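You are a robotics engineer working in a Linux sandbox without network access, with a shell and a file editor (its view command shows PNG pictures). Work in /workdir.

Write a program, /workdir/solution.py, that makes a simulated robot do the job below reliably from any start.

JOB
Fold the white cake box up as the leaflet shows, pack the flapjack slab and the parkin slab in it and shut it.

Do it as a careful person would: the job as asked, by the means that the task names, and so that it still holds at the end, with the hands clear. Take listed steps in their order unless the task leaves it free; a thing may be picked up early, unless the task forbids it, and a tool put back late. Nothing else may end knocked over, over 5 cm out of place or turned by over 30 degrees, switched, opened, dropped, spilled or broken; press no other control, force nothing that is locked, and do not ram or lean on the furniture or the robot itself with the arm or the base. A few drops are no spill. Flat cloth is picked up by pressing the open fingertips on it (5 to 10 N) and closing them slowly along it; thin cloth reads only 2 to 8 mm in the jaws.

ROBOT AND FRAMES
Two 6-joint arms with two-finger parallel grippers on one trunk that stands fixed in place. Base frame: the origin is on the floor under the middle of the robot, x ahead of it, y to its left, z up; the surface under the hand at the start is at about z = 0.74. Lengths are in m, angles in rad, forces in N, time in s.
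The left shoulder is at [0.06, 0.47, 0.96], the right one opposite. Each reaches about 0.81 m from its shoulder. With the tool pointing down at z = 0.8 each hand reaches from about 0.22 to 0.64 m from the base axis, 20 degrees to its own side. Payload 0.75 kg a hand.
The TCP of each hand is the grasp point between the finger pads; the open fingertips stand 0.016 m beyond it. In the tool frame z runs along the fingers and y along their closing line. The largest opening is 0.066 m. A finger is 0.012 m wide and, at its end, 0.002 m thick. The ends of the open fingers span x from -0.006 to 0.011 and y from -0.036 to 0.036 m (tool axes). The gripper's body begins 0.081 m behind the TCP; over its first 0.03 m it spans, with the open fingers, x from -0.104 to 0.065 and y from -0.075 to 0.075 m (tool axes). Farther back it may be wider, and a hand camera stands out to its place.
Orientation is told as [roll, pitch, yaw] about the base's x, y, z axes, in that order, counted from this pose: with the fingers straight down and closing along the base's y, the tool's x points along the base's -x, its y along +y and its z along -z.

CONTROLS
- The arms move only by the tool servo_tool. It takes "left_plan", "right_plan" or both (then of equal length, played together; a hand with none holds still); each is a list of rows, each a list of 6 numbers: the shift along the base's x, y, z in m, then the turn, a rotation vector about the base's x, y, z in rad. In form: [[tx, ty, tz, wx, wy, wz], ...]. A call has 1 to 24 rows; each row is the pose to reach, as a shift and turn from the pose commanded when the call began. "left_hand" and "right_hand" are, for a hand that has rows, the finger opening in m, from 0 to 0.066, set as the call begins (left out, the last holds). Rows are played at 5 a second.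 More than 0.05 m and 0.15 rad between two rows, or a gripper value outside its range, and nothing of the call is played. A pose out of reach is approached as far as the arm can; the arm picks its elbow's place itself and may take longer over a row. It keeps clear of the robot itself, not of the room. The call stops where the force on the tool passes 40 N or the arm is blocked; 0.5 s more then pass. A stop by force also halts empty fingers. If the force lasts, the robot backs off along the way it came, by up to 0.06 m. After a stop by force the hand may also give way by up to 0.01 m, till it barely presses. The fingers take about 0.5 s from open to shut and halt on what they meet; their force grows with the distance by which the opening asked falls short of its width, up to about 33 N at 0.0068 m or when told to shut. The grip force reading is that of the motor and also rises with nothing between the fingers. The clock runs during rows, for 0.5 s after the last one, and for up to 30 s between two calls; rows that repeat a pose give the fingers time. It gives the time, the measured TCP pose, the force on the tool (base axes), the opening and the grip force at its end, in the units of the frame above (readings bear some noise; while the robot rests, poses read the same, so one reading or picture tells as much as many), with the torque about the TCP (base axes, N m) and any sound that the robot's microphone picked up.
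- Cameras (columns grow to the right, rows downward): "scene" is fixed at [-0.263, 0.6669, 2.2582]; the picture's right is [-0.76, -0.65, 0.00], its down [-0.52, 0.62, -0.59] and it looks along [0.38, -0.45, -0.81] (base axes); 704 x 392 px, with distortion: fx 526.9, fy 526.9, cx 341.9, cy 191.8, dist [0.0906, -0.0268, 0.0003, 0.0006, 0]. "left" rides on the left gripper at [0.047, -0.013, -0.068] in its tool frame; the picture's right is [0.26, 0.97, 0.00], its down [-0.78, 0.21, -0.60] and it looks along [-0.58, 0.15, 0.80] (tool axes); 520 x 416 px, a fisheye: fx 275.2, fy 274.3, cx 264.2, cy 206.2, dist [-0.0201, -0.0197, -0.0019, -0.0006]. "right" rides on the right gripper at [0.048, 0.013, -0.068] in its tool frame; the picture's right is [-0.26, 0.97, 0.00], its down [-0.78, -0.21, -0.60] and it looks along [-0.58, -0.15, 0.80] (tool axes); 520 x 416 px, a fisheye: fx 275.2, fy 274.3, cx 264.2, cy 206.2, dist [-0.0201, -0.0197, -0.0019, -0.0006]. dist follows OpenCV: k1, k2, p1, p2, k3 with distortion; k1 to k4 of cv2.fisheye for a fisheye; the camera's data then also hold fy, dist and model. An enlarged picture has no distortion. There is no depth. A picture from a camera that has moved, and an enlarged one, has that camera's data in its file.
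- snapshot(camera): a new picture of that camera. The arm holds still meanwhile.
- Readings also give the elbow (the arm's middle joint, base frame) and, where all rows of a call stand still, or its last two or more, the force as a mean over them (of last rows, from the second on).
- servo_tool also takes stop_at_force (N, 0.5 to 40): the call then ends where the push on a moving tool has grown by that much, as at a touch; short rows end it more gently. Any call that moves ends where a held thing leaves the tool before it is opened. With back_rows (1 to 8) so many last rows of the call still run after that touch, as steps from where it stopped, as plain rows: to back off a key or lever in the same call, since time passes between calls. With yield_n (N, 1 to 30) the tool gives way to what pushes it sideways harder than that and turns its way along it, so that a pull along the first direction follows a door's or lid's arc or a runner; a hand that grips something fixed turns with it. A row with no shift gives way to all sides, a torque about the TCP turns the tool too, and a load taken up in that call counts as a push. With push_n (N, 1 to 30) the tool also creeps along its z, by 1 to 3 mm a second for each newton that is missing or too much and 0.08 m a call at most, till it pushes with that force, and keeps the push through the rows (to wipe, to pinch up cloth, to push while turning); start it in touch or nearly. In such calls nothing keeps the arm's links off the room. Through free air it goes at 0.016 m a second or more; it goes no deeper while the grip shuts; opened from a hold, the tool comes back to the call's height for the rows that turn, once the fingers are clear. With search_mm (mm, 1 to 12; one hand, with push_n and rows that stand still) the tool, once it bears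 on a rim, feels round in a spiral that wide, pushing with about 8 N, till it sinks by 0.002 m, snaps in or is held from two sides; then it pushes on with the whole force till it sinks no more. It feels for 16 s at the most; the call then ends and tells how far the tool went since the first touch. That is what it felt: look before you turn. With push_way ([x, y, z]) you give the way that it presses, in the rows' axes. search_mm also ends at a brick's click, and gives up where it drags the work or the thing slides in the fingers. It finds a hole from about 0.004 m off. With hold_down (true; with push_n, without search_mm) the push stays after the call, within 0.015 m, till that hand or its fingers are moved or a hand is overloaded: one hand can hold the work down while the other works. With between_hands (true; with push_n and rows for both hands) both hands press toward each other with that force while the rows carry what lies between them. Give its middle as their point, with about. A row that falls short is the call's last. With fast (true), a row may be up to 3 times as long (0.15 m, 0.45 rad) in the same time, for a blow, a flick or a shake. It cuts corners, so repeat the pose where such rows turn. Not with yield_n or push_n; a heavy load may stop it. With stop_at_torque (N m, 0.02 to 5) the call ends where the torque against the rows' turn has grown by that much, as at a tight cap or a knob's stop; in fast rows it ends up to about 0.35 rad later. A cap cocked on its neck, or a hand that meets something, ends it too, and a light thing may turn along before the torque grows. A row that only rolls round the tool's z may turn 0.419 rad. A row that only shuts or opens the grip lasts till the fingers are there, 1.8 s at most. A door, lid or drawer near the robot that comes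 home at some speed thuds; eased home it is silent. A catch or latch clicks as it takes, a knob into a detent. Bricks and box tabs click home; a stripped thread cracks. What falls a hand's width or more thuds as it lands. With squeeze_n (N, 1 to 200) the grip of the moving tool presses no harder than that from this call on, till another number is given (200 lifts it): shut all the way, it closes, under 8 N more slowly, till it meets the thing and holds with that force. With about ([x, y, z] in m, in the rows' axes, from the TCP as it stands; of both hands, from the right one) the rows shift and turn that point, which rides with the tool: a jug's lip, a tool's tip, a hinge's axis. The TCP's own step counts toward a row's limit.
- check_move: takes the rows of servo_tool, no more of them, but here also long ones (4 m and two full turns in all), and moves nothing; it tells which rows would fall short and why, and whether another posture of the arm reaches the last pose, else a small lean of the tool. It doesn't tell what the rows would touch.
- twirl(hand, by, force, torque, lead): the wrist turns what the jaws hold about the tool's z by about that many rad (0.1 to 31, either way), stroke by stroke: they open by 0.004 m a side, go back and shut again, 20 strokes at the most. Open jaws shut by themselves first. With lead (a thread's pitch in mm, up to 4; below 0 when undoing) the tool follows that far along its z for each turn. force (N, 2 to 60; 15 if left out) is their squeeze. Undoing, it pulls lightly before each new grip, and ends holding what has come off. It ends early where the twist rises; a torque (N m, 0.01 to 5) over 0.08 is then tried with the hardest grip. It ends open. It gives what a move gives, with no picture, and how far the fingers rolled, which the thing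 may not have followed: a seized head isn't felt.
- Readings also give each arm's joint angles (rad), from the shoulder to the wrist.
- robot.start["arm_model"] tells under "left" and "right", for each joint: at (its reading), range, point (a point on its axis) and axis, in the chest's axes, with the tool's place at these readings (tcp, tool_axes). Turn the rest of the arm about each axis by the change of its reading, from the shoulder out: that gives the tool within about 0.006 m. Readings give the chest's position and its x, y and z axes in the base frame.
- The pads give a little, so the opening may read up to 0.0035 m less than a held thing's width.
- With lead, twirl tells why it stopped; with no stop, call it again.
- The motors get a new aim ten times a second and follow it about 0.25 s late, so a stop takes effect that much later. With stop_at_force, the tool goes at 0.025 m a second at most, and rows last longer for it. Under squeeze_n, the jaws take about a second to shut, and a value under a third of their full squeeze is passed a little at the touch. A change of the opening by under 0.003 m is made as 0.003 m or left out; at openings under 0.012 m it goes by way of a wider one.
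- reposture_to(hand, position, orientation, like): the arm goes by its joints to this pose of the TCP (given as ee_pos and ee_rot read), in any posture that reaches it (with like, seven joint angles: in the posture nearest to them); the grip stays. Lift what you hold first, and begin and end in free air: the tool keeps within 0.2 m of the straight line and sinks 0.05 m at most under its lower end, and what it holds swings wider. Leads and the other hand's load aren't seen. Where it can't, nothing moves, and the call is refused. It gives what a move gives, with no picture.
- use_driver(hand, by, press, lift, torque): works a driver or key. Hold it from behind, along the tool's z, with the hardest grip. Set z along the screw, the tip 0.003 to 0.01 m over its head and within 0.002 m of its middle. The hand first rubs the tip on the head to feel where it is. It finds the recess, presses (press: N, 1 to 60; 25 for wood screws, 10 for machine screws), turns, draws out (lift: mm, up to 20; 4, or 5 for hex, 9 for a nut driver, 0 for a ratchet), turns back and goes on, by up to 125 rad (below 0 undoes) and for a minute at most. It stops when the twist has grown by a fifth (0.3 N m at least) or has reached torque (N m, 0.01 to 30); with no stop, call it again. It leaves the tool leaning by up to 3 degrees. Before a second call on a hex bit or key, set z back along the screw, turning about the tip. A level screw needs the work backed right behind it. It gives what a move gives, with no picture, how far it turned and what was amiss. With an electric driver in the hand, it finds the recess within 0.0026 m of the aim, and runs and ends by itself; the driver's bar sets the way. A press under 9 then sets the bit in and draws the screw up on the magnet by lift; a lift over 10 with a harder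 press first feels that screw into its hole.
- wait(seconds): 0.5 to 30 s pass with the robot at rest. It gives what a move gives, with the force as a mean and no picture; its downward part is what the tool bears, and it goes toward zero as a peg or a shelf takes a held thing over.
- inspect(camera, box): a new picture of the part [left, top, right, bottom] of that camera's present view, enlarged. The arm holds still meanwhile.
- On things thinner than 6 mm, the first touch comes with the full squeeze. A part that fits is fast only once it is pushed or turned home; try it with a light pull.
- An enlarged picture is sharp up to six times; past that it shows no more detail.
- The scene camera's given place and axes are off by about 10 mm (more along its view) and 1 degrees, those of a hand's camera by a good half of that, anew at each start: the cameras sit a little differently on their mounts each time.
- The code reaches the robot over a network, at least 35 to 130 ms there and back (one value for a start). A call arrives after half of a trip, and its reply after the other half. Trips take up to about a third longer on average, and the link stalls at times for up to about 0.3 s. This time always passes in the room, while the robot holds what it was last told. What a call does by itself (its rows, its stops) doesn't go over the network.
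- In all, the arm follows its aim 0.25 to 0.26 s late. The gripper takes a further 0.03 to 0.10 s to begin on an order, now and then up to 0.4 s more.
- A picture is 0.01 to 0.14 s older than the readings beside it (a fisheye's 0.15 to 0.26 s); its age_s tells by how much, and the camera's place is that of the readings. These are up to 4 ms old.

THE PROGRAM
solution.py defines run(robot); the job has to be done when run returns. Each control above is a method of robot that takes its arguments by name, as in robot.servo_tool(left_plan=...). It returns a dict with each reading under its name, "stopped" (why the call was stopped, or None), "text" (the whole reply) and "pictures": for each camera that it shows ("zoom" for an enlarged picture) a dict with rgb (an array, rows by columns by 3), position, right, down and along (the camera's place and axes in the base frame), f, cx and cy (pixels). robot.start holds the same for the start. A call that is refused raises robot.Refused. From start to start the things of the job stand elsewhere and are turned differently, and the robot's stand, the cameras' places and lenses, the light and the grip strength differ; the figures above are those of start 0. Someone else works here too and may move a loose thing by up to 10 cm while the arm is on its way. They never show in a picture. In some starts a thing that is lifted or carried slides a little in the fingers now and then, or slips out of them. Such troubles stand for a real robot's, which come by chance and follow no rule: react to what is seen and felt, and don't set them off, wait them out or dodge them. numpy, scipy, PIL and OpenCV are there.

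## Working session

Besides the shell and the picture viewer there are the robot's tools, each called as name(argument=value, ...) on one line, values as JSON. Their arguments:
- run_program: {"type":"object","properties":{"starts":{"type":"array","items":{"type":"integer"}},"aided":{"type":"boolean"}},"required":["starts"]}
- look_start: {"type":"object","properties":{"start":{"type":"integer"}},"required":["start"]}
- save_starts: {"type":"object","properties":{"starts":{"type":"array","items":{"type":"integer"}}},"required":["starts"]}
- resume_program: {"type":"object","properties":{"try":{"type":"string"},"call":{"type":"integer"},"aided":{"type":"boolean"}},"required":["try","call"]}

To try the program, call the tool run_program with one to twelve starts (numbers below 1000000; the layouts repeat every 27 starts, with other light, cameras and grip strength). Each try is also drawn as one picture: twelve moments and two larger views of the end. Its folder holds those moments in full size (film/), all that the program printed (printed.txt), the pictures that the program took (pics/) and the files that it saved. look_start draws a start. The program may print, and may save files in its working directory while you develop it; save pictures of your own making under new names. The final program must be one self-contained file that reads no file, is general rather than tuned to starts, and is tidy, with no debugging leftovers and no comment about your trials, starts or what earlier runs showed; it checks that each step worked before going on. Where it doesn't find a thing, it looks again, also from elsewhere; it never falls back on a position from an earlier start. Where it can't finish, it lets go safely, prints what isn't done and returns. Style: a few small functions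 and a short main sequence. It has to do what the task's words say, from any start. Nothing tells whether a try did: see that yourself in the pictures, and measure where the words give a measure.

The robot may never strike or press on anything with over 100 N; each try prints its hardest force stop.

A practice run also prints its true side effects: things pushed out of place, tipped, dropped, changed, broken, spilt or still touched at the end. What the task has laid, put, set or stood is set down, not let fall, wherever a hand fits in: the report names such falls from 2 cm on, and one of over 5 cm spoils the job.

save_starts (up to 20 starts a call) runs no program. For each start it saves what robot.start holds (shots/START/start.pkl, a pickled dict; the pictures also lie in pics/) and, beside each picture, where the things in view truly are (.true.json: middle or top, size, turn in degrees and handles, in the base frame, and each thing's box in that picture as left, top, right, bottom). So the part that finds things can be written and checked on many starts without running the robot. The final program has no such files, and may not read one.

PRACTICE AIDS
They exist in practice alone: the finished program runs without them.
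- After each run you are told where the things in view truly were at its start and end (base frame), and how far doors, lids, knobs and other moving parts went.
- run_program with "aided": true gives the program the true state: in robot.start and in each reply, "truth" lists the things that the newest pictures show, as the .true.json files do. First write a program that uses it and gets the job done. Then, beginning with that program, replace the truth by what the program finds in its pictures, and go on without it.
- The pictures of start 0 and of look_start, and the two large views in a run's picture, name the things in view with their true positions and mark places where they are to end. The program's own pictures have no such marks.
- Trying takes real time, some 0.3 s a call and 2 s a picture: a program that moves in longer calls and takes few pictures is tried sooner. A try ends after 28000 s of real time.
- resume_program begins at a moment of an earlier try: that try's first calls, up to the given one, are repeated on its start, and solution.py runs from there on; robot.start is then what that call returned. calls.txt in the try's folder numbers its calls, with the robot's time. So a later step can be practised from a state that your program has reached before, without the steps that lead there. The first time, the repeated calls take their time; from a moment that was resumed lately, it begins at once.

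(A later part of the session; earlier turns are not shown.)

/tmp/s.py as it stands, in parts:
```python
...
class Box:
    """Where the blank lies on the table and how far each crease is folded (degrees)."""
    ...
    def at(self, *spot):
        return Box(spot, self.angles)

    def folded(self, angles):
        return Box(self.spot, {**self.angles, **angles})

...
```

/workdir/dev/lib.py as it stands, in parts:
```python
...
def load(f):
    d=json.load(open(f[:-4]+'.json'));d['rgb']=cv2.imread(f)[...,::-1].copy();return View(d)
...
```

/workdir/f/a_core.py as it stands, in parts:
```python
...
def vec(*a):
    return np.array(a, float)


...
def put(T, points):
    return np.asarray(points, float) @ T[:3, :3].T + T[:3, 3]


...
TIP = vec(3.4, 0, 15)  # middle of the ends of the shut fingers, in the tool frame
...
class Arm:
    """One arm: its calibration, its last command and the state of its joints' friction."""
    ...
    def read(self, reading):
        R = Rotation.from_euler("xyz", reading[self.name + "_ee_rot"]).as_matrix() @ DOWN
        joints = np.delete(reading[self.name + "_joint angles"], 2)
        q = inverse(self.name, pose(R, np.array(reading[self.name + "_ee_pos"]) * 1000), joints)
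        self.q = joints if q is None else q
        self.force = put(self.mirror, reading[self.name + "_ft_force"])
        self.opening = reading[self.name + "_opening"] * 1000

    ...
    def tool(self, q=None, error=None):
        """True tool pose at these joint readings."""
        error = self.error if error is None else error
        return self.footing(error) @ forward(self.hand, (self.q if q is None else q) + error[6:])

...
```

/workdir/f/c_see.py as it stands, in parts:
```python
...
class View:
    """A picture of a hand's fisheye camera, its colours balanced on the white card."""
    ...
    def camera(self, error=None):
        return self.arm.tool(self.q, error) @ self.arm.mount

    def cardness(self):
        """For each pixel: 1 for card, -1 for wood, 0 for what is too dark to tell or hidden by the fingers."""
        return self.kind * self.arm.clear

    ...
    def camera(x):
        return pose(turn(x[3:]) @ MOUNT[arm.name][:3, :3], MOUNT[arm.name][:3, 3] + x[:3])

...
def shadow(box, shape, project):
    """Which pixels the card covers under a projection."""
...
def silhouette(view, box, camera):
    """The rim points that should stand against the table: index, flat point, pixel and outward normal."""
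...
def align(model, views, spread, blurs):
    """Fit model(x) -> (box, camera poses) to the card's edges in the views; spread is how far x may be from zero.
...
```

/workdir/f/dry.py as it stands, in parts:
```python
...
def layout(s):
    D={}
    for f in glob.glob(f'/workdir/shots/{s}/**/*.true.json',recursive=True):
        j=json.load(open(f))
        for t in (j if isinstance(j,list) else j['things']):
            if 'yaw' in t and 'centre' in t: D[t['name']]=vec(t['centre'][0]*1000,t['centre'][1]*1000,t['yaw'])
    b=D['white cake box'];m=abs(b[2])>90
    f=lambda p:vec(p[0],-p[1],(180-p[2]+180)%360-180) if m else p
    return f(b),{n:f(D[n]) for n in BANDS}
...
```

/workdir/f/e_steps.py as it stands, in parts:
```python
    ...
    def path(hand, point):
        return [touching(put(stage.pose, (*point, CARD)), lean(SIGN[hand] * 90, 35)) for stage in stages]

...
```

View /workdir/runs/053_start11/film.png

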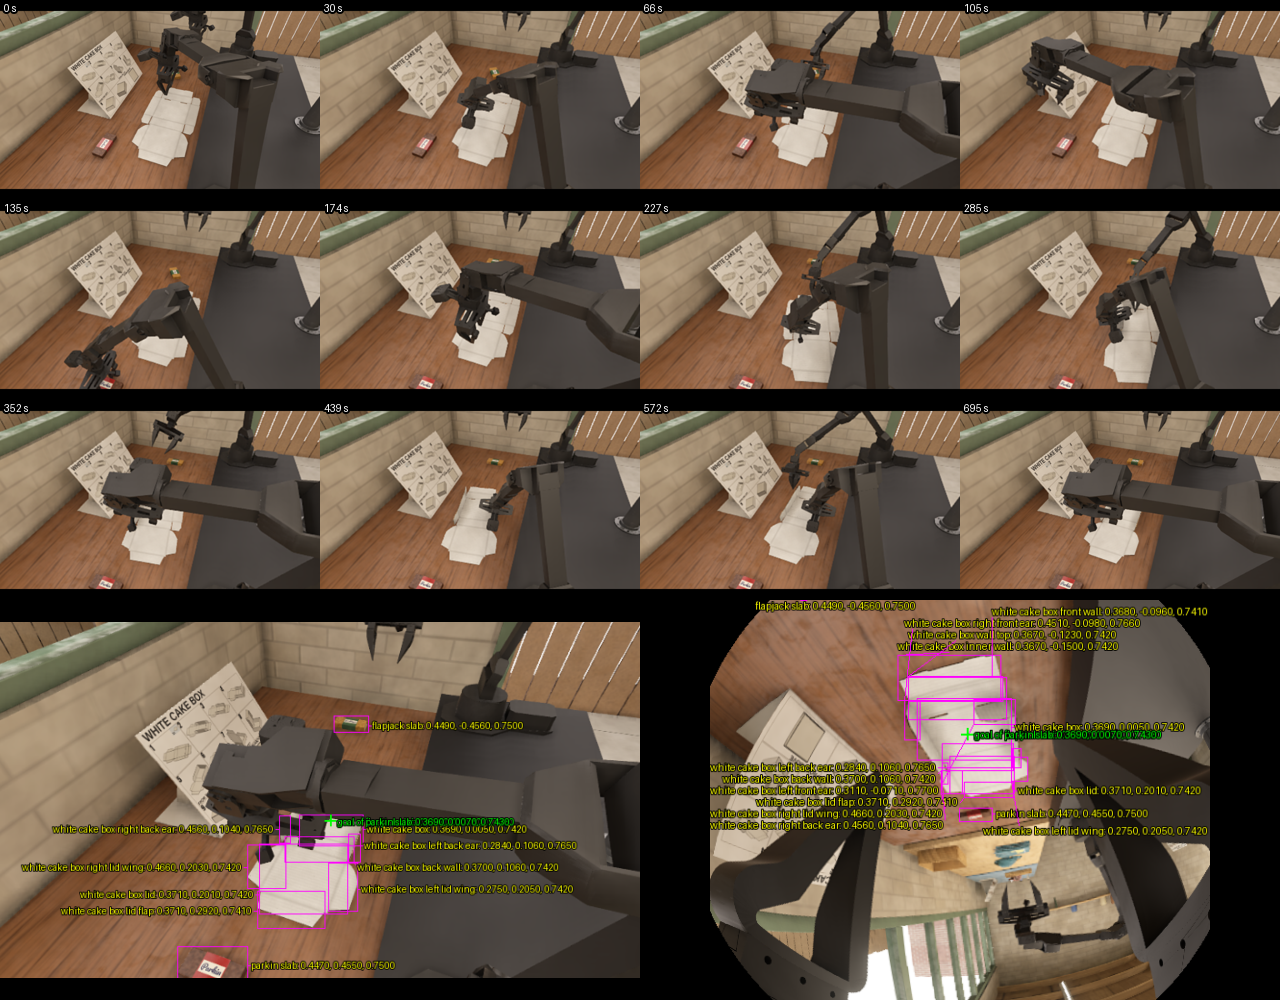

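```bash
cd /workdir/f; cat lib.py; cat > c.py <<'E'
#!/usr/bin/env python3
# c.py RUN START FROM TO : calls
import sys,pickle,numpy as np
np.set_printoptions(precision=1,suppress=True,linewidth=220)
C=pickle.load(open(f'/workdir/runs/{sys.argv[1]}_start{sys.argv[2]}/calls.pkl','rb'))
for n,name,who,k,r in C:
    if int(sys.argv[3])<=n<=int(sys.argv[4]):
        s=f"{n} {r.get('time',0):.0f} {name[:4]} {'/'.join(who[-3:])}"
        if 'left_ee_pos' in r:
            for h in (sys.argv[5:] or ['left','right']): s+=f" {h[0]}{np.round(np.array(r[h+'_ee_pos'])*1000)} F{np.round(r[h+'_ft_force'])} w{r[h+'_opening']*1000:.0f}"
        print(s)
E
chmod +x c.py; ./c.py 053 11 208 267
```

```text
import sys,pickle,glob,os,json,time
for m in ('a_core','b_box','c_see'): exec(open(f'/workdir/f/{m}.py').read())
np.set_printoptions(precision=1,suppress=True,linewidth=200)
exec(open('/workdir/dev/dbg.py').read().split('class Spy')[0].replace(',th)\n',',np.degrees(th))\n'))
def overlay(v,box,s=1.0,text=''):
    im=cv2.resize(np.uint8(np.clip(v.rgb[...,::-1],0,255)),None,fx=s,fy=s,interpolation=cv2.INTER_CUBIC).copy();idx,p,u,n=silhouette(v,box,v.camera())
    for a in u: cv2.circle(im,tuple(np.int32(((a+.5)*s-.5)*8)),7,(255,0,0),-1,cv2.LINE_AA,3)
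    cv2.putText(im,text,(5,18),0,.6,(0,255,255),2);return im
def sheet(ims,cols):
    ims=list(ims)+[ims[0]*0]*(-len(ims)%cols);cv2.imwrite('/tmp/m.png',np.vstack([np.hstack(ims[i:i+cols]) for i in range(0,len(ims),cols)]))
def load52(s):
    st,V=pickle.load(open(glob.glob(f'/workdir/runs/052_start{s}')[0]+'/views.pkl','rb'));A={h:Arm(h,st) for h in HANDS};out=[]
    for tag,c,pic,q,truth,op in V:
        if c=='scene': continue
        A[c].q=q;A[c].opening=op;v=View(A[c],pic);v.tag=tag;v.truth=truth;out.append(v)
    return st,A,out
208 426 repo hover/posture/rejoint l[ 320.   55. 1020.] F[-0.  2.  2.] w66 r[ 338. -341. 1040.] F[2. 1. 0.] w66
209 428 serv come/hover/swing l[314.  62. 844.] F[-2.  0.  1.] w66 r[ 337. -341. 1040.] F[ 3.  2. -0.] w66
210 0 snap steady/come/picture
211 432 serv steady/come/swing l[314.  63. 844.] F[ 0.  2. -0.] w41 r[ 337. -341. 1040.] F[ 3.  1. -0.] w66
212 433 serv steady/come/reach l[313.  62. 812.] F[0. 0. 0.] w41 r[ 337. -341. 1040.] F[3. 1. 0.] w66
213 436 serv steady/come/reach l[323.  38. 771.] F[-1.  1. -0.] w41 r[ 337. -341. 1040.] F[2. 1. 0.] w66
214 438 serv come/reach/settle l[322.  36. 771.] F[-2.  2. -0.] w41 r[ 337. -341. 1040.] F[2. 0. 0.] w66
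215 439 serv steady/pinch/shut l[323.  35. 772.] F[-1.  1.  0.] w2 r[ 337. -341. 1040.] F[2. 2. 0.] w66
216 442 serv fold_front_ears/steady l[295.  38. 774.] F[ 1. -0.  6.] w2 r[ 337. -342. 1040.] F[3. 1. 1.] w66
217 443 repo hover/posture/rejoint l[295.  38. 774.] F[-1.  0.  6.] w2 r[ 477.  -90. 1045.] F[-5. -4. -1.] w66
218 446 serv come/hover/swing l[295.  38. 774.] F[-2.  1.  8.] w2 r[474. -94. 840.] F[-2. -1. -0.] w29
219 448 serv sweep_ear/come/reach l[296.  38. 774.] F[-0.  1.  7.] w2 r[481. -92. 800.] F[0. 0. 2.] w0
220 449 serv come/reach/settle l[296.  38. 774.] F[-1.  2.  7.] w2 r[482. -92. 799.] F[ 2. -2.  8.] w0
221 451 serv come/reach/settle l[296.  38. 774.] F[-1.  0.  9.] w2 r[483. -92. 798.] F[ 3. -3. 10.] w0
222 452 serv come/reach/settle l[296.  38. 774.] F[-1.  1.  8.] w2 r[483. -92. 798.] F[ 6. -4. 16.] w0
223 454 serv _/let_go/leave l[295.  36. 774.] F[-0.  0. -2.] w14 r[453. -82. 775.] F[1. 0. 2.] w0
224 456 serv _/let_go/leave l[294.  57. 807.] F[ 1. -2. -3.] w14 r[453. -82. 775.] F[0. 0. 2.] w0
225 458 serv let_go/park/swing l[ 307.   42. 1017.] F[-0.  0. -2.] w66 r[453. -82. 774.] F[-1.  0.  2.] w0
226 461 repo park/posture/rejoint l[ 340.  341. 1044.] F[ 4. -2.  0.] w66 r[452. -83. 774.] F[1. 1. 2.] w0
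227 463 serv _/let_go/leave l[ 339.  341. 1044.] F[ 2. -1.  1.] w66 r[436. -78. 762.] F[1. 1. 4.] w12
228 464 serv _/let_go/leave l[ 339.  341. 1044.] F[ 1. -1. -0.] w66 r[431. -94. 787.] F[ 6.  4. -4.] w12
229 467 serv let_go/park/swing l[ 339.  341. 1044.] F[ 1. -0. -1.] w66 r[ 449.  -79. 1012.] F[-2. -1. -2.] w66
230 468 repo park/posture/rejoint l[ 339.  342. 1044.] F[ 1. -1.  0.] w66 r[ 339. -342. 1040.] F[4. 1. 1.] w66
231 0 snap _/look/picture
232 0 snap _/look/picture
233 473 repo hover/posture/rejoint l[ 294.   64. 1013.] F[2. 0. 2.] w66 r[ 338. -342. 1040.] F[3. 1. 0.] w66
234 475 serv come/hover/swing l[285.  73. 845.] F[0. 1. 0.] w66 r[ 338. -342. 1040.] F[3. 1. 0.] w66
235 0 snap steady/come/picture
236 477 serv steady/come/swing l[286.  74. 844.] F[ 1. -0. -1.] w40 r[ 338. -342. 1040.] F[ 3.  1. -0.] w66
237 478 serv steady/come/reach l[286.  73. 815.] F[ 0. -0.  1.] w40 r[ 338. -342. 1040.] F[2. 1. 1.] w66
238 481 serv steady/come/reach l[292.  47. 771.] F[-0.  1. -2.] w40 r[ 338. -342. 1040.] F[2. 0. 0.] w66
239 482 serv come/reach/settle l[291.  44. 772.] F[ 0. -1.  1.] w40 r[ 338. -342. 1040.] F[ 2.  1. -0.] w66
240 484 serv come/reach/settle l[291.  45. 772.] F[ 1. -1. -1.] w40 r[ 337. -342. 1040.] F[ 3.  2. -1.] w66
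241 486 serv steady/pinch/shut l[291.  45. 772.] F[ 1. -2.  0.] w2 r[ 337. -342. 1040.] F[2. 1. 0.] w66
242 487 serv fold_front_ears/steady l[292.  40. 773.] F[-3.  4. 15.] w2 r[ 337. -342. 1040.] F[2. 0. 0.] w66
243 489 repo hover/posture/rejoint l[292.  40. 773.] F[-3.  4. 14.] w2 r[ 487.  -88. 1051.] F[-4. -3. -1.] w66
244 492 serv come/hover/swing l[292.  40. 773.] F[-3.  4. 14.] w2 r[484. -90. 833.] F[-2. -1. -1.] w27
245 494 serv sweep_ear/come/reach l[292.  40. 773.] F[-4.  4. 15.] w2 r[486. -93. 784.] F[-2. -2. -0.] w0
246 495 serv come/reach/settle l[293.  40. 773.] F[-3.  4. 13.] w2 r[485. -89. 786.] F[-2. -0.  2.] w0
247 496 serv come/reach/settle l[293.  40. 773.] F[-3.  4. 13.] w2 r[485. -88. 784.] F[-0. -1.  1.] w0
248 498 serv come/reach/settle l[293.  40. 773.] F[-3.  3. 14.] w2 r[485. -88. 784.] F[ 4.  3. -0.] w0
249 499 serv come/reach/settle l[293.  40. 773.] F[-2.  4. 15.] w2 r[483. -90. 784.] F[2. 1. 0.] w0
250 503 serv fold_front_ears/sweep_ear l[293.  40. 773.] F[-3.  2. 13.] w2 r[448. -62. 800.] F[-2. -7.  3.] w0
251 509 wait <module>/fold_front_ears/sweep_ear l[293.  40. 773.] F[-2.  3. 12.] w2 r[448. -61. 799.] F[-1. -5.  2.] w0
252 512 serv fold_front_ears/sweep_ear l[292.  39. 772.] F[-1.  2. 12.] w2 r[442. -87. 842.] F[ 0.  1. -3.] w0
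253 513 repo hover/posture/rejoint l[292.  39. 772.] F[-2.  3. 14.] w2 r[283. -79. 994.] F[3. 4. 0.] w0
254 516 serv come/hover/swing l[292.  39. 772.] F[-1.  3. 14.] w2 r[272. -90. 842.] F[1. 2. 1.] w0
255 518 serv sweep_ear/come/reach l[292.  39. 772.] F[-2.  3. 12.] w2 r[271. -92. 791.] F[-1. -1.  0.] w0
256 519 serv come/reach/settle l[292.  39. 772.] F[-1.  2. 13.] w2 r[270. -91. 791.] F[-2. -3.  0.] w0
257 523 serv fold_front_ears/sweep_ear l[292.  39. 772.] F[-2.  3. 13.] w2 r[316. -51. 790.] F[-2. -6.  2.] w0
258 529 wait <module>/fold_front_ears/sweep_ear l[292.  39. 772.] F[-1.  2. 13.] w2 r[316. -50. 791.] F[-2. -4.  1.] w0
259 532 serv fold_front_ears/sweep_ear l[292.  39. 772.] F[-1.  1. 12.] w2 r[312. -85. 839.] F[ 0.  1. -3.] w0
260 534 serv fold_front_ears/park/swing l[292.  39. 772.] F[-1.  1. 12.] w2 r[ 323.  -74. 1004.] F[2. 2. 1.] w66
261 536 repo park/posture/rejoint l[292.  39. 772.] F[-1.  2. 13.] w2 r[ 339. -340. 1040.] F[4. 2. 1.] w66
262 538 serv fold_front_ears/leave l[291.  41. 767.] F[ 0. -0. -1.] w40 r[ 338. -341. 1040.] F[4. 1. 0.] w66
263 540 serv fold_front_ears/leave l[291.  69. 869.] F[-0. -1. -3.] w40 r[ 338. -341. 1040.] F[4. 1. 2.] w66
264 542 serv look/park/swing l[ 296.   63. 1009.] F[ 2. -4.  1.] w66 r[ 337. -341. 1040.] F[3. 1. 0.] w66
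265 546 repo park/posture/rejoint l[ 340.  341. 1043.] F[ 3. -1. -0.] w66 r[ 337. -341. 1040.] F[ 3.  0. -0.] w66
266 0 snap _/look/picture
267 0 snap _/look/picture
```

```bash
cd /workdir/f; cat > replay.py <<'E'
import sys,pickle,glob,os,json,time
for m in ('a_core','b_box','c_see','d_moves','e_steps','g_main'): exec(open(f'/workdir/f/{m}.py').read())
np.set_printoptions(precision=1,suppress=True,linewidth=220)
def load(run,s,k=None):
    d=f'/workdir/runs/{run}_start{s}';C=pickle.load(open(d+'/calls.pkl','rb'))
    ck=pickle.load(open(sorted(glob.glob(d+'/ck_*.pkl'))[0] if k is None else d+f'/ck_{k}.pkl','rb'));A={}
    for h,a in ck['arms'].items():
        A[h]=Arm.__new__(Arm);A[h].__dict__.update(a);A[h].clear=np.float32(np.unpackbits(a['clear']).reshape(416,520))
    return C,A,ck
E
python3 - <<'E'
exec(open('/workdir/f/replay.py').read())
C,A,ck=load('053',11,3)
for h in A: print(h,A[h].error[:3],np.degrees(A[h].error[3:]))
for n,name,who,k,r in C:
    if n in (216,219,220,222,242,245,249,250,251,255,256,257,258):
        for h in A: A[h].read(r)
        print(n,who[-2:],'R tip',put(A['right'].tool(),TIP),'pt',put(A['right'].tool(),(2.4,0,1)),'L',put(A['left'].tool(),TIP),np.degrees(A['right'].q))
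for n,name,who,k,r in C:
    if n in (232,267,299) :
        for t in r['truth']:
            if 'ear' in t['name'] or 'side' in t['name'] or t['name']=='white cake box': print(n,{k:v for k,v in t.items() if k in('name','centre','now','turn')})
E
ls /workdir/runs/053_start11/pics | head -30 | tr '\n' ' '; ls /workdir/runs/053_start11/film
```

```text
left [ 0.9 -5.3  0.4] [ 0.5 -0.  -0.1  0.3 -0.3  0.4 -2.  -1.1  2.5]
right [ 1.9  2.3 -1.2] [ 0.1  0.1 -0.  -0.   0.2 -0.4 -0.1  0.   0.2]
216 ['fold_front_ears', 'steady'] R tip [ 341.  -335.3 1024.3] pt [ 341.1 -341.3 1037. ] L [296.1  24.6 759.8] [  6.1 -14.1 114.1  30.1  78.6 -90. ]
219 ['come', 'reach'] R tip [484.5 -86.2 783.4] pt [484.2 -91.3 796.4] L [296.2  24.7 759.8] [ 34.9  44.1  76.8  28.1  46.5 -72.2]
220 ['reach', 'settle'] R tip [485.5 -85.9 782.5] pt [485.2 -91.  795.6] L [296.2  24.7 759.7] [ 35.   44.4  76.5  27.9  46.6 -71.9]
222 ['reach', 'settle'] R tip [486.4 -85.8 782. ] pt [486.1 -91.  795. ] L [296.3  24.7 759.7] [ 34.9  44.4  76.5  28.2  46.2 -72.3]
242 ['fold_front_ears', 'steady'] R tip [ 340.9 -335.5 1024.1] pt [ 341.  -341.5 1036.8] L [292.9  27.3 758.3] [  6.  -14.2 114.2  30.2  78.5 -90.1]
245 ['come', 'reach'] R tip [489.6 -86.6 768.1] pt [489.6 -91.6 781.2] L [293.2  27.  758.3] [ 34.6  47.2  73.7  27.6  47.9 -72.3]
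249 ['reach', 'settle'] R tip [486.5 -83.8 768.1] pt [486.6 -88.8 781.2] L [293.4  26.8 758.3] [ 35.   47.3  73.6  27.4  48.2 -71.5]
250 ['fold_front_ears', 'sweep_ear'] R tip [451.4 -55.3 783.5] pt [451.2 -60.3 796.6] L [293.6  26.8 758.4] [ 40.2  43.1  78.5  26.3  44.4 -65.3]
251 ['fold_front_ears', 'sweep_ear'] R tip [451.5 -54.7 782.8] pt [451.3 -59.7 796. ] L [293.5  26.8 758.3] [ 40.2  43.3  78.3  26.1  44.4 -65.2]
255 ['come', 'reach'] R tip [272.7 -85.5 775.5] pt [274.9 -90.  788.6] L [292.6  26.  758. ] [ 50.8  27.7 110.9  38.8  36.9 -94.9]
256 ['reach', 'settle'] R tip [272.4 -84.6 775.3] pt [274.5 -89.2 788.4] L [292.6  26.  758. ] [ 50.9  27.7 111.1  39.6  36.5 -95.6]
257 ['fold_front_ears', 'sweep_ear'] R tip [318.  -44.5 774.4] pt [320.2 -49.1 787.5] L [293.  26. 758.] [ 49.5  36.   95.   34.2  43.8 -89.7]
258 ['fold_front_ears', 'sweep_ear'] R tip [318.1 -43.4 774.7] pt [320.3 -48.  787.8] L [292.9  25.9 758. ] [ 49.5  36.1  94.7  34.1  43.9 -89.5]
232 {'name': 'white cake box', 'centre': [0.374, 0.016, 0.742]}
232 {'name': 'white cake box inside'}
232 {'name': 'white cake box left back ear', 'centre': [0.287, 0.116, 0.765], 'now': -1.0}
232 {'name': 'white cake box left front ear', 'centre': [0.288, -0.087, 0.765], 'now': -1.0}
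232 {'name': 'white cake box right back ear', 'centre': [0.466, 0.117, 0.763], 'now': -6.0}
232 {'name': 'white cake box right front ear', 'centre': [0.467, -0.085, 0.763], 'now': -6.1}
267 {'name': 'white cake box', 'centre': [0.37, 0.009, 0.742]}
267 {'name': 'white cake box inside'}
267 {'name': 'white cake box left back ear', 'centre': [0.285, 0.11, 0.765], 'now': -1.0}
267 {'name': 'white cake box right back ear', 'centre': [0.457, 0.108, 0.765], 'now': -6.1}
267 {'name': 'white cake box left front ear', 'centre': [0.312, -0.069, 0.77], 'now': 81.0}
267 {'name': 'white cake box right front ear', 'centre': [0.452, -0.095, 0.765], 'now': 1.1}
299 {'name': 'white cake box', 'centre': [0.367, 0.005, 0.742]}
299 {'name': 'white cake box inside'}
299 {'name': 'white cake box left back ear', 'centre': [0.283, 0.107, 0.765], 'now': -1.0}
299 {'name': 'white cake box right back ear', 'centre': [0.456, 0.103, 0.765], 'now': -6.1}
299 {'name': 'white cake box right front ear', 'centre': [0.447, -0.1, 0.765], 'now': 1.3}
299 {'name': 'white cake box left front ear', 'centre': [0.308, -0.071, 0.77], 'now': 81.6}
000_left.json 000_left.png 000_right.json 000_right.png 000_scene.json 000_scene.png 007_left.json 007_left.png 010_left.json 010_left.png 012_left.json 012_left.png 015_left.json 015_left.png 017_left.json 017_left.png 020_left.json 020_left.png 022_left.json 022_left.png 026_left.json 026_left.png 030_right.json 030_right.png 032_right.json 032_right.png 035_right.json 035_right.png 037_right.json 037_right.png 00_0s.png
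01_30s.png
02_66s.png
03_105s.png
04_135s.png
05_174s.png
06_227s.png
07_285s.png
08_352s.png
09_439s.png
10_572s.png
11_695s.png
```

```bash
cd /workdir/f; python3 - <<'E'
exec(open('/workdir/f/replay.py').read())
C,A,ck=load('053',11,3)
print({k:round(v,1) for k,v in ck['box'][1].items()})
for n,name,who,k,r in C:
    if name=='snapshot' and n>140:
        T={t['name'][15:]:t for t in r['truth'] if t['name'].startswith('white')}
        s=f"{n} {r.get('time')} {who[-2]} "
        if '' in T and 'centre' in T['']:
            c=np.array(T['']['centre'])*1000
            for e in ('right side','left side','right front ear','right back ear','left front ear','left back ear'):
                if e in T: s+=f" {''.join(w[0] for w in e.split())}{(np.array(T[e]['centre'])*1000-c).round()}{T[e].get('now')}"
        print(s)
E
./c.py 053 11 147 207
```

```text
{'base': 0.0, 'far side': np.float64(88.4), 'far front ear': 0.0, 'far back ear': 0.0, 'front wall': 0.0, 'wall top': 0.0, 'inner wall': 0.0, 'back wall': 0.0, 'lid': 0.0, 'far wing': 0.0, 'flap': 0.0, 'near side': np.float64(81.3), 'near front ear': 0.0, 'near back ear': 0.0, 'near wing': 0.0}
146 None look  rs[80. 26. 24.]84.8 rbe[ 52. 122.  23.]-8.6 lfe[ -68. -130.    0.]0.0 lbe[-131.   62.    0.]0.0
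147 None look  rs[80. 26. 24.]84.8 rbe[ 52. 122.  23.]-8.6 lfe[ -68. -130.    0.]0.0 lbe[-131.   62.    0.]0.0
150 None come  rs[80. 26. 24.]84.8 ls[-100.  -33.    0.]0.0 rfe[116. -70.  23.]-8.7 rbe[ 52. 122.  23.]-8.6 lfe[ -68. -130.    0.]0.0 lbe[-131.   62.    0.]0.0
159 None come  rs[80. 26. 24.]84.8 ls[-100.  -33.    0.]0.0 rfe[116. -70.  23.]-8.7 rbe[ 52. 122.  23.]-8.6 lfe[ -68. -130.    0.]0.0 lbe[-131.   62.    0.]0.0
171 None look  rfe[104. -86.  23.]-8.7 rbe[ 71. 113.  23.]-8.6 lfe[ -87. -118.    0.]0.0 lbe[-120.   82.    0.]0.1
172 None look  rfe[104. -86.  23.]-8.7 rbe[ 71. 113.  23.]-8.6 lfe[ -87. -118.    0.]0.0 lbe[-120.   82.    0.]0.1
175 None come  rs[83. 14. 24.]84.6 ls[-104.  -17.    0.]0.0 rfe[104. -86.  23.]-8.7 rbe[ 71. 113.  23.]-8.6 lfe[ -87. -118.    0.]0.0 lbe[-120.   82.    0.]0.1
206 None look  rfe[103. -87.  23.]-8.7 rbe[ 70. 113.  23.]-8.6 lfe[ -69. -115.   23.]-1.0 lbe[-101.   85.   23.]-1.0
207 None look  rfe[103. -87.  23.]-8.7 rbe[ 70. 113.  23.]-8.6 lfe[ -69. -115.   23.]-1.0 lbe[-101.   85.   23.]-1.0
210 None come  rs[82. 13. 24.]84.6 ls[-85. -14.  23.]80.3 rfe[103. -87.  23.]-8.7 rbe[ 70. 113.  23.]-8.6 lfe[ -69. -115.   23.]-1.0 lbe[-101.   85.   23.]-1.0
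231 None look  rfe[  93. -101.   21.]-6.1 rbe[ 92. 101.  21.]-6.0 lfe[ -86. -103.   23.]-1.0 lbe[-87. 100.  23.]-1.0
232 None look  rfe[  93. -101.   21.]-6.1 rbe[ 92. 101.  21.]-6.0 lfe[ -86. -103.   23.]-1.0 lbe[-87. 100.  23.]-1.0
235 None come  rs[90.  1. 22.]68.1 ls[-86.   0.  23.]80.3 rbe[ 92. 101.  21.]-6.0 lfe[ -86. -103.   23.]-1.0 lbe[-87. 100.  23.]-1.0
266 None look  rfe[  82. -104.   23.]1.1 rbe[87. 99. 23.]-6.1 lfe[-58. -78.  28.]81.0 lbe[-85. 101.  23.]-1.0
267 None look  rfe[  82. -104.   23.]1.1 rbe[87. 99. 23.]-6.1 lfe[-58. -78.  28.]81.0 lbe[-85. 101.  23.]-1.0
270 None come  rs[83. -1. 24.]84.8 ls[-86.   0.  23.]80.6 rfe[  82. -104.   23.]1.1 rbe[87. 99. 23.]-6.1 lfe[-58. -78.  28.]81.0 lbe[-85. 101.  23.]-1.0
298 None look  rfe[  80. -105.   23.]1.3 rbe[89. 98. 23.]-6.1 lfe[-59. -76.  28.]81.6 lbe[-84. 102.  23.]-1.0
299 None look  rfe[  80. -105.   23.]1.3 rbe[89. 98. 23.]-6.1 lfe[-59. -76.  28.]81.6 lbe[-84. 102.  23.]-1.0
302 None come  rs[83. -2. 24.]84.8 ls[-86.   2.  23.]80.6 rfe[  80. -105.   23.]1.3 rbe[89. 98. 23.]-6.1 lfe[-59. -76.  28.]81.6 lbe[-84. 102.  23.]-1.0
332 None look  rfe[  82. -103.   24.]1.7 rbe[87. 99. 23.]-6.1 lfe[-58. -76.  28.]84.1 lbe[-85. 101.  23.]-1.0
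333 None look  rfe[  82. -103.   24.]1.7 rbe[87. 99. 23.]-6.1 lfe[-58. -76.  28.]84.1 lbe[-85. 101.  23.]-1.0
147 0 snap _/look/picture
148 307 repo hover/posture/rejoint l[ 340.  342. 1043.] F[ 2. -1.  0.] w66 r[ 357.  -33. 1031.] F[-3. -4. -1.] w66
149 310 serv come/hover/swing l[ 340.  342. 1043.] F[ 2. -1.  1.] w66 r[351. -40. 828.] F[-2. -2. -1.] w66
150 0 snap slide/come/picture
151 315 serv slide/come/swing l[ 339.  342. 1043.] F[ 2. -0.  0.] w66 r[351. -38. 829.] F[ 0.  1. -1.] w0
152 317 serv slide/come/reach l[ 339.  342. 1043.] F[ 1. -0. -0.] w66 r[352. -38. 768.] F[-0.  0. -1.] w0
153 319 serv come/reach/settle l[ 339.  342. 1043.] F[ 2. -0. -0.] w66 r[351. -37. 770.] F[ 3.  2. -0.] w0
154 320 serv come/reach/settle l[ 339.  342. 1044.] F[ 2. -1.  0.] w66 r[349. -38. 769.] F[ 2.  1. -2.] w0
155 321 serv come/reach/settle l[ 339.  342. 1044.] F[ 2. -0.  0.] w66 r[349. -38. 769.] F[-1.  0. -1.] w0
156 323 serv come/reach/settle l[ 339.  342. 1044.] F[ 2. -0.  1.] w66 r[351. -38. 770.] F[-1.  0.  1.] w0
157 324 repo hover/posture/rejoint l[352. 168. 990.] F[0. 1. 3.] w66 r[351. -38. 770.] F[-0. -0.  0.] w0
158 327 serv come/hover/swing l[335. 178. 834.] F[-0. -0. -1.] w66 r[352. -38. 770.] F[-1. -1.  1.] w0
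159 0 snap slide/come/picture
160 332 serv slide/come/swing l[334. 177. 834.] F[ 1. -1.  0.] w0 r[352. -38. 770.] F[-0.  0.  1.] w0
161 334 serv slide/come/reach l[335. 178. 772.] F[0. 1. 1.] w0 r[352. -38. 770.] F[ 1. -0.  0.] w0
162 336 serv come/reach/settle l[333. 177. 771.] F[0. 0. 1.] w0 r[352. -38. 770.] F[-1.  0.  0.] w0
163 337 serv come/reach/settle l[334. 178. 771.] F[-2.  1. -1.] w0 r[352. -38. 770.] F[-0.  0. -0.] w0
164 339 serv <module>/bring/slide l[334. 177. 764.] F[-5.  6. 19.] w0 r[352. -39. 761.] F[-3. -4. 15.] w0
165 344 serv <module>/bring/slide l[449. 118. 765.] F[-10.   6.  15.] w0 r[422. -92. 761.] F[-7.  1. 15.] w0
166 346 serv <module>/bring/slide l[448. 120. 812.] F[ 2. -2. -4.] w0 r[ 426. -100.  810.] F[ 2.  3. -3.] w0
167 348 serv look/park/swing l[ 461.  113. 1035.] F[ 1. -0. -0.] w66 r[ 425. -100.  810.] F[ 1.  1. -3.] w0
168 350 repo park/posture/rejoint l[ 341.  340. 1044.] F[4. 0. 0.] w66 r[ 425. -100.  811.] F[ 2.  1. -3.] w0
169 352 serv look/park/swing l[ 340.  341. 1044.] F[ 3. -0.  0.] w66 r[ 439.  -90. 1030.] F[ 0. -1. -1.] w66
170 354 repo park/posture/rejoint l[ 340.  341. 1044.] F[ 4. -1. -0.] w66 r[ 339. -341. 1041.] F[4. 2. 1.] w66
171 0 snap _/look/picture
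172 0 snap _/look/picture
173 356 repo hover/posture/rejoint l[ 340.  341. 1044.] F[ 4. -1.  0.] w66 r[ 425.  -30. 1046.] F[-4. -4. -0.] w66
174 359 serv come/hover/swing l[ 340.  341. 1043.] F[ 4.  0. -0.] w66 r[421. -33. 839.] F[-1. -2.  0.] w66
175 0 snap press/come/picture
176 364 serv press/come/swing l[ 339.  342. 1043.] F[2. 0. 1.] w66 r[423. -33. 840.] F[-0.  0. -0.] w0
177 366 serv press/come/reach l[ 339.  342. 1043.] F[ 3. -1.  0.] w66 r[422. -33. 769.] F[-2. -2. -1.] w0
178 368 serv come/reach/settle l[ 339.  342. 1043.] F[ 2. -1.  0.] w66 r[424. -32. 771.] F[-4. -3.  0.] w0
179 369 serv come/reach/settle l[ 339.  342. 1043.] F[2. 0. 0.] w66 r[424. -32. 768.] F[-1. -0. -1.] w0
180 370 serv come/reach/settle l[ 339.  342. 1043.] F[ 3. -0. -1.] w66 r[423. -32. 769.] F[ 0.  0. -1.] w0
181 372 serv fold_edge/press l[ 339.  342. 1043.] F[ 2. -0.  0.] w66 r[422. -31. 761.] F[-3. -3. 28.] w0
182 374 repo hover/posture/rejoint l[ 290.   10. 1030.] F[-2.  6. -0.] w66 r[422. -31. 761.] F[-3. -3. 28.] w0
183 377 serv come/hover/swing l[286.  20. 830.] F[-1.  3.  0.] w44 r[422. -31. 761.] F[-4. -3. 29.] w0
184 379 serv fold_edge/come/reach l[287.  19. 767.] F[ 1. -1. -1.] w44 r[422. -31. 761.] F[-4. -4. 29.] w0
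185 380 serv fold_edge/lift l[287.  18. 760.] F[-0.  2.  4.] w44 r[422. -31. 761.] F[-3. -4. 28.] w0
186 381 serv fold_edge/lift l[296.  20. 760.] F[-6.  5.  2.] w44 r[422. -31. 761.] F[-2. -1. 28.] w0
187 382 serv fold_edge/lift l[297.  19. 760.] F[-15.   7.   3.] w46 r[422. -31. 761.] F[ 5.  2. 26.] w0
188 384 serv fold_edge/lift l[299.  25. 762.] F[-6. -6. -5.] w45 r[422. -31. 761.] F[ 4. -0. 27.] w0
189 386 serv fold_edge/lift l[301.  20. 764.] F[-11.   3.  -1.] w45 r[422. -31. 761.] F[ 4. -0. 26.] w0
190 388 serv fold_edge/lift l[301.  19. 766.] F[-12.   7.  -5.] w46 r[422. -31. 761.] F[ 5. -0. 27.] w0
191 390 serv fold_edge/lift l[304.  18. 779.] F[-6. -3. -5.] w45 r[422. -31. 761.] F[ 4.  1. 26.] w0
192 391 serv fold_edge/lift l[310.  16. 790.] F[-6.  1. -6.] w45 r[422. -31. 761.] F[ 2.  1. 25.] w0
193 395 serv fold_edge/lift l[364.  19. 786.] F[-5.  2.  6.] w44 r[422. -31. 761.] F[-3. -2. 26.] w0
194 397 serv fold_edge/lift l[365.  18. 785.] F[-7.  2.  4.] w44 r[422. -31. 761.] F[-3. -2. 26.] w0
195 398 serv fold_edge/lift l[366.  21. 784.] F[ -2. -10.   2.] w45 r[422. -31. 761.] F[-3. -2. 26.] w0
196 404 wait _run_code/<module>/fold_edge l[366.  22. 784.] F[-3. -9.  2.] w45 r[422. -31. 761.] F[-2. -3. 27.] w0
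197 406 serv fold_edge/lift l[325.  23. 800.] F[ 3. -6. -3.] w44 r[422. -31. 761.] F[-4. -4. 27.] w0
198 407 serv fold_edge/leave l[325.  23. 800.] F[ 3. -6. -4.] w44 r[422. -31. 761.] F[-2. -2. 28.] w0
199 409 serv fold_edge/leave l[310.  35. 885.] F[-0.  0. -3.] w44 r[422. -31. 761.] F[-3. -3. 27.] w0
200 411 serv fold_edge/park/swing l[ 312.   32. 1012.] F[ 0. -3.  0.] w66 r[422. -31. 761.] F[-3. -1. 28.] w0
201 413 repo park/posture/rejoint l[ 341.  341. 1043.] F[ 4. -2.  1.] w66 r[422. -31. 761.] F[-3. -2. 28.] w0
202 415 serv fold_edge/leave l[ 340.  342. 1043.] F[ 4. -1.  1.] w66 r[424. -29. 762.] F[-5. -4.  2.] w0
203 417 serv fold_edge/leave l[ 340.  342. 1043.] F[ 3. -2. -0.] w66 r[424. -47. 844.] F[-1.  1. -4.] w0
204 420 serv look/park/swing l[ 340.  342. 1043.] F[ 3. -1.  1.] w66 r[ 431.  -43. 1039.] F[3. 2. 1.] w66
205 421 repo park/posture/rejoint l[ 340.  342. 1043.] F[ 3. -0.  2.] w66 r[ 339. -340. 1041.] F[3. 1. 1.] w66
206 0 snap _/look/picture
207 0 snap _/look/picture
```

```bash
cd /workdir/f; cat >> replay.py <<'E'
def views_of(run,s,C,A):
    """(call number, who, View, truth) for each snapshot"""
    d=f'/workdir/runs/{run}_start{s}/pics';files=sorted(glob.glob(d+'/*.json'),key=lambda f:int(os.path.basename(f).split('_')[0]));files=[f for f in files if not os.path.basename(f).startswith('000')]
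    shots=[c for c in C if c[1]=='snapshot'];files=files[-len(shots):];k=0;out=[]
    for n,name,who,kw,r in C:
        if 'left_ee_pos' in r:
            for a in A.values(): a.read(r)
        if name=='snapshot':
            data=json.load(open(files[k]));data['rgb']=cv2.imread(files[k][:-4]+'png')[...,::-1];k+=1
            arm=[a for a in A.values() if a.name==kw['camera']][0];out.append((n,who,View(arm,data),r.get('truth',[])))
    return out
def overlay(v,box,s=1.0,text=''):
    im=cv2.resize(np.uint8(np.clip(v.rgb[...,::-1],0,255)),None,fx=s,fy=s,interpolation=cv2.INTER_CUBIC).copy()
    if box:
        idx,p,u,n=silhouette(v,box,v.camera())
        for a in u: cv2.circle(im,tuple(np.int32(((a+.5)*s-.5)*8)),7,(255,0,0),-1,cv2.LINE_AA,3)
    cv2.putText(im,text,(5,18),0,.6,(0,255,255),2);return im
def sheet(ims,cols):
    ims=list(ims)+[ims[0]*0]*(-len(ims)%cols);cv2.imwrite('/tmp/m.png',np.vstack([np.hstack(ims[i:i+cols]) for i in range(0,len(ims),cols)]))
E
cat /workdir/runs/053_start14/pics/007_left.json | head -c 600; echo
python3 - <<'E'
exec(open('/workdir/f/replay.py').read())
ims=[]
for s,boxes in ((14,{0:(429,-34,72),111:(331,58,31),133:(321,66,23)}),(11,{0:(340,5,1),114:(325,66,16),147:(323,67,18),172:(410,19,9),207:(413,20,9),232:(378,17,0)})):
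    C,A,ck=load('053',s,1)
    for n,who,v,tr in views_of('053',s,C,A):
        if 'come' in who and n<240:
            b=Box(boxes[max(k for k in boxes if k<n)])
            if s==11 and n>147: b=b.folded({'far side':85,'near side':81*(n>207)})
            m=cv2.erode(shadow(b,v.rgb.shape,v.project),np.ones((7,7)));c=v.cardness()
            res=[]
            for d in ((15,0),(-15,0),(0,15),(0,-15),(40,0),(0,40),(0,-40)):
                m2=cv2.erode(shadow(b.at(*(b.spot+(*d,0))),v.rgb.shape,v.project),np.ones((7,7)));res.append((m2*(c<-.5)).sum()/(m2*(abs(c)>.5)).sum()*100)
            print(s,n,who[-3],'wood %.1f'%((m*(c<-.5)).sum()/(m*(abs(c)>.5)).sum()*100),np.array(res))
            if n in(93,136,150,210): ims+= [overlay(v,b,.7,f'{s} {n}'),cv2.resize(np.uint8(np.repeat(c[...,None],3,2)*127+127),None,fx=.7,fy=.7)]
sheet(ims[:8],4)
E
```

```text
{"position": [0.3297, 0.4151, 1.0741], "right": [0.9666, 0.2209, -0.1295], "down": [0.2071, -0.3765, 0.903], "along": [0.1506, -0.8996, -0.4097], "f": 275.2, "cx": 264.2, "cy": 206.2, "fy": 274.3, "dist": [-0.0201, -0.0197, -0.0019, -0.0006], "model": "fisheye", "age_s": 0.205}
14 93 slide wood 0.8 [ 4.2  0.9  2.2  1.5 10.6  4.6  4.2]
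14 98 slide wood 0.1 [0.6 0.4 0.7 0.9 2.  1.  3.9]
14 114 slide wood 0.8 [ 3.3  2.6  1.1  3.6 12.1  3.3  8.3]
14 120 slide wood 0.0 [3.7 0.4 2.6 0.2 9.5 6.6 1.3]
14 136 press wood 0.7 [1.5 3.  0.6 1.7 5.6 1.6 3.3]
14 145 press wood 0.6 [1.3 2.8 0.5 1.6 5.5 1.3 3.2]
14 154 press wood 0.4 [1.9 2.4 0.4 1.2 6.  1.9 2.8]
14 163 press wood 0.5 [1.6 2.6 0.4 1.4 6.1 1.7 2.9]
11 93 slide wood 0.5 [ 4.2  2.9  0.5  1.9 10.6  1.   4.7]
11 100 slide wood 0.0 [ 5.9  1.7  2.4  1.7 15.   4.7  3.8]
11 117 press wood 0.5 [2.5 3.  0.6 1.  6.7 2.  2.2]
11 150 slide wood 0.9 [ 4.4  3.1  0.9  4.2 12.1  2.1  7.9]
11 159 slide wood 0.8 [ 7.2  0.5  3.4  0.6 19.7  9.4  2.4]
11 175 press wood 0.9 [ 5.1  3.   1.1  0.9 10.8  2.3  1.4]
11 210 steady wood 0.3 [ 2.4 13.1  0.8  2.6  7.4  2.4  8.1]
11 235 steady wood 0.3 [ 0.9 13.2  0.9  1.   5.9  1.9  3.1]
```

View /tmp/m.png

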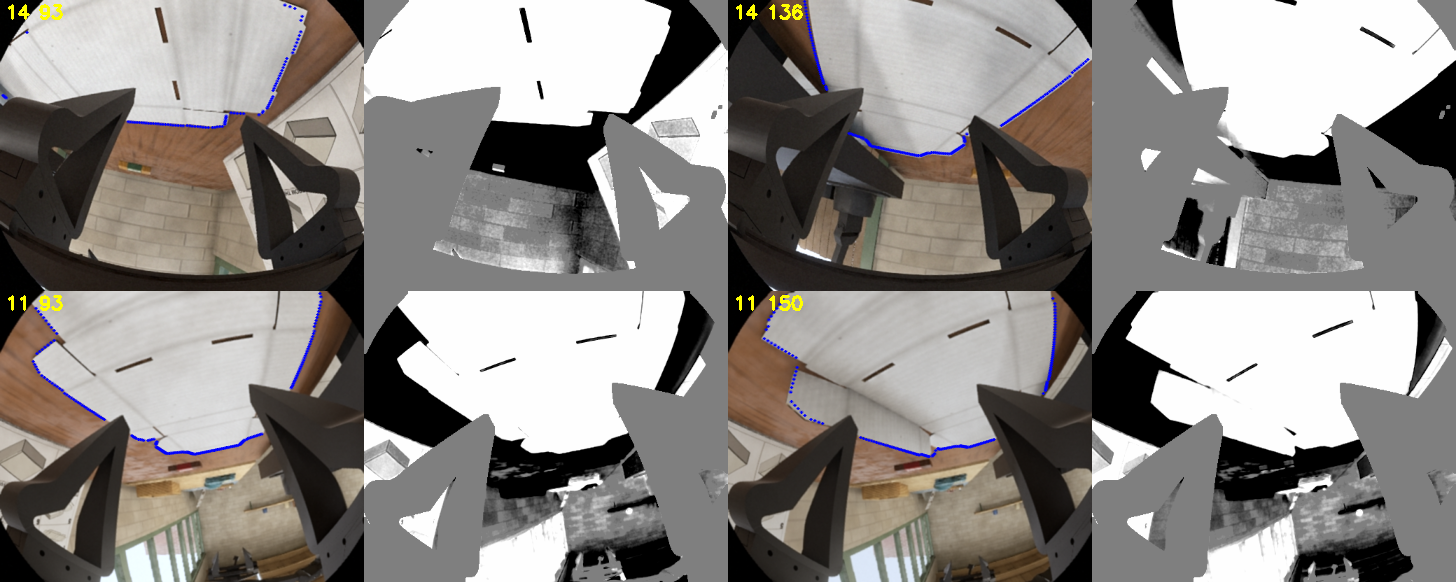

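```bash
cd /workdir/f; python3 - <<'E'
exec(open('/workdir/f/replay.py').read())
def fnd(b,v):
    t=time.process_time();x,f=align(lambda x:(b.at(*(b.spot+x)),[v.camera()]),[v],vec(3,3,1),(4,2,1));return f[0],x,time.process_time()-t
for s,boxes in ((14,{0:(429,-34,72),111:(331,58,31),133:(321,66,23)}),(11,{0:(340,5,1),114:(325,66,16),147:(323,67,18),172:(410,19,9),207:(413,20,9),232:(378,17,0)})):
    C,A,ck=load('053',s,1)
    for n,who,v,tr in views_of('053',s,C,A):
        if 'come' in who and n<240:
            b=Box(boxes[max(k for k in boxes if k<n)])
            if s==11 and n>147: b=b.folded({'far side':85,'near side':81*(n>207)})
            f,x,t=fnd(b,v)
            print(s,n,who[-3],'%.2f %.2fs'%(f,t),x,np.array([fnd(b.at(*(b.spot+(*d,0))),v)[0] for d in ((25,0),(-25,0),(0,25),(0,-25),(60,0),(-60,0),(0,60),(0,-60))])*100)
E
```

```text
14 93 slide 0.85 0.03s [ 1.3 -4.7  0. ] [41.  40.2 85.  84.8 33.3 27.5  6.4  5. ]
14 98 slide 0.86 0.03s [ 0.  -0.   0.2] [84.7 86.2 86.  86.6 40.  28.3 15.4  2.8]
14 114 slide 0.86 0.03s [ 2.  -2.2  0.5] [85.9 77.8 74.6 85.9  8.5  0.  50.3  4.9]
14 120 slide 0.79 0.03s [ 2.  -2.8  0.4] [72.2 74.4 77.2 73.4  7.6 20.1  0.6 26.2]
14 136 press 0.81 0.03s [-0.6 11.1 -0.1] [78.9 42.5 80.2 78.1 12.9 16.6 71.   1.2]
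14 145 press 0.79 0.03s [-1.5 15.2 -0.6] [79.6 41.8 77.8 49.2 12.3 15.5 70.2  1.1]
14 154 press 0.81 0.03s [-2.1 10.   0. ] [80.8 43.  79.6 77.8 12.4 17.5 68.3  1.7]
14 163 press 0.80 0.03s [-0.5 10.1 -0.1] [78.1 41.  78.6 76.5 11.6 16.8 64.4  2.2]
11 93 slide 0.95 0.03s [-0.6  0.7  0.3] [52.2 55.2 91.  88.9 15.8 18.8 35.4 36.3]
11 100 slide 0.92 0.03s [ 1.  -2.5  0.4] [73.8 90.5 81.6 80.7 12.5 11.8 45.8 35.8]
11 117 press 0.92 0.03s [ 0.6 -0.6  0.5] [59.9 47.2 89.7 90.7 14.7 18.5 39.9 46.5]
11 150 slide 0.90 0.03s [ 1.3 -0.3  0.2] [71.1 61.6 77.3 84.4 25.  22.5 43.8 41.5]
11 159 slide 0.68 0.03s [ 2.3 -0.3 -0.1] [71.1 29.5 68.1 62.5 19.  14.9 27.1  5. ]
11 175 press 0.90 0.03s [-0.3 -0.8 -0. ] [43.6 44.3 87.9 89.1 18.7 16.  36.7 34.4]
11 210 steady 0.93 0.03s [0.7 1.7 0.2] [15.  61.2 85.5 89.5 12.5  2.5 56.7 44.8]
11 235 steady 0.93 0.03s [1.6 0.2 0.4] [43.7 17.5 73.9 89.4 12.2  2.5 47.1 38.1]
```

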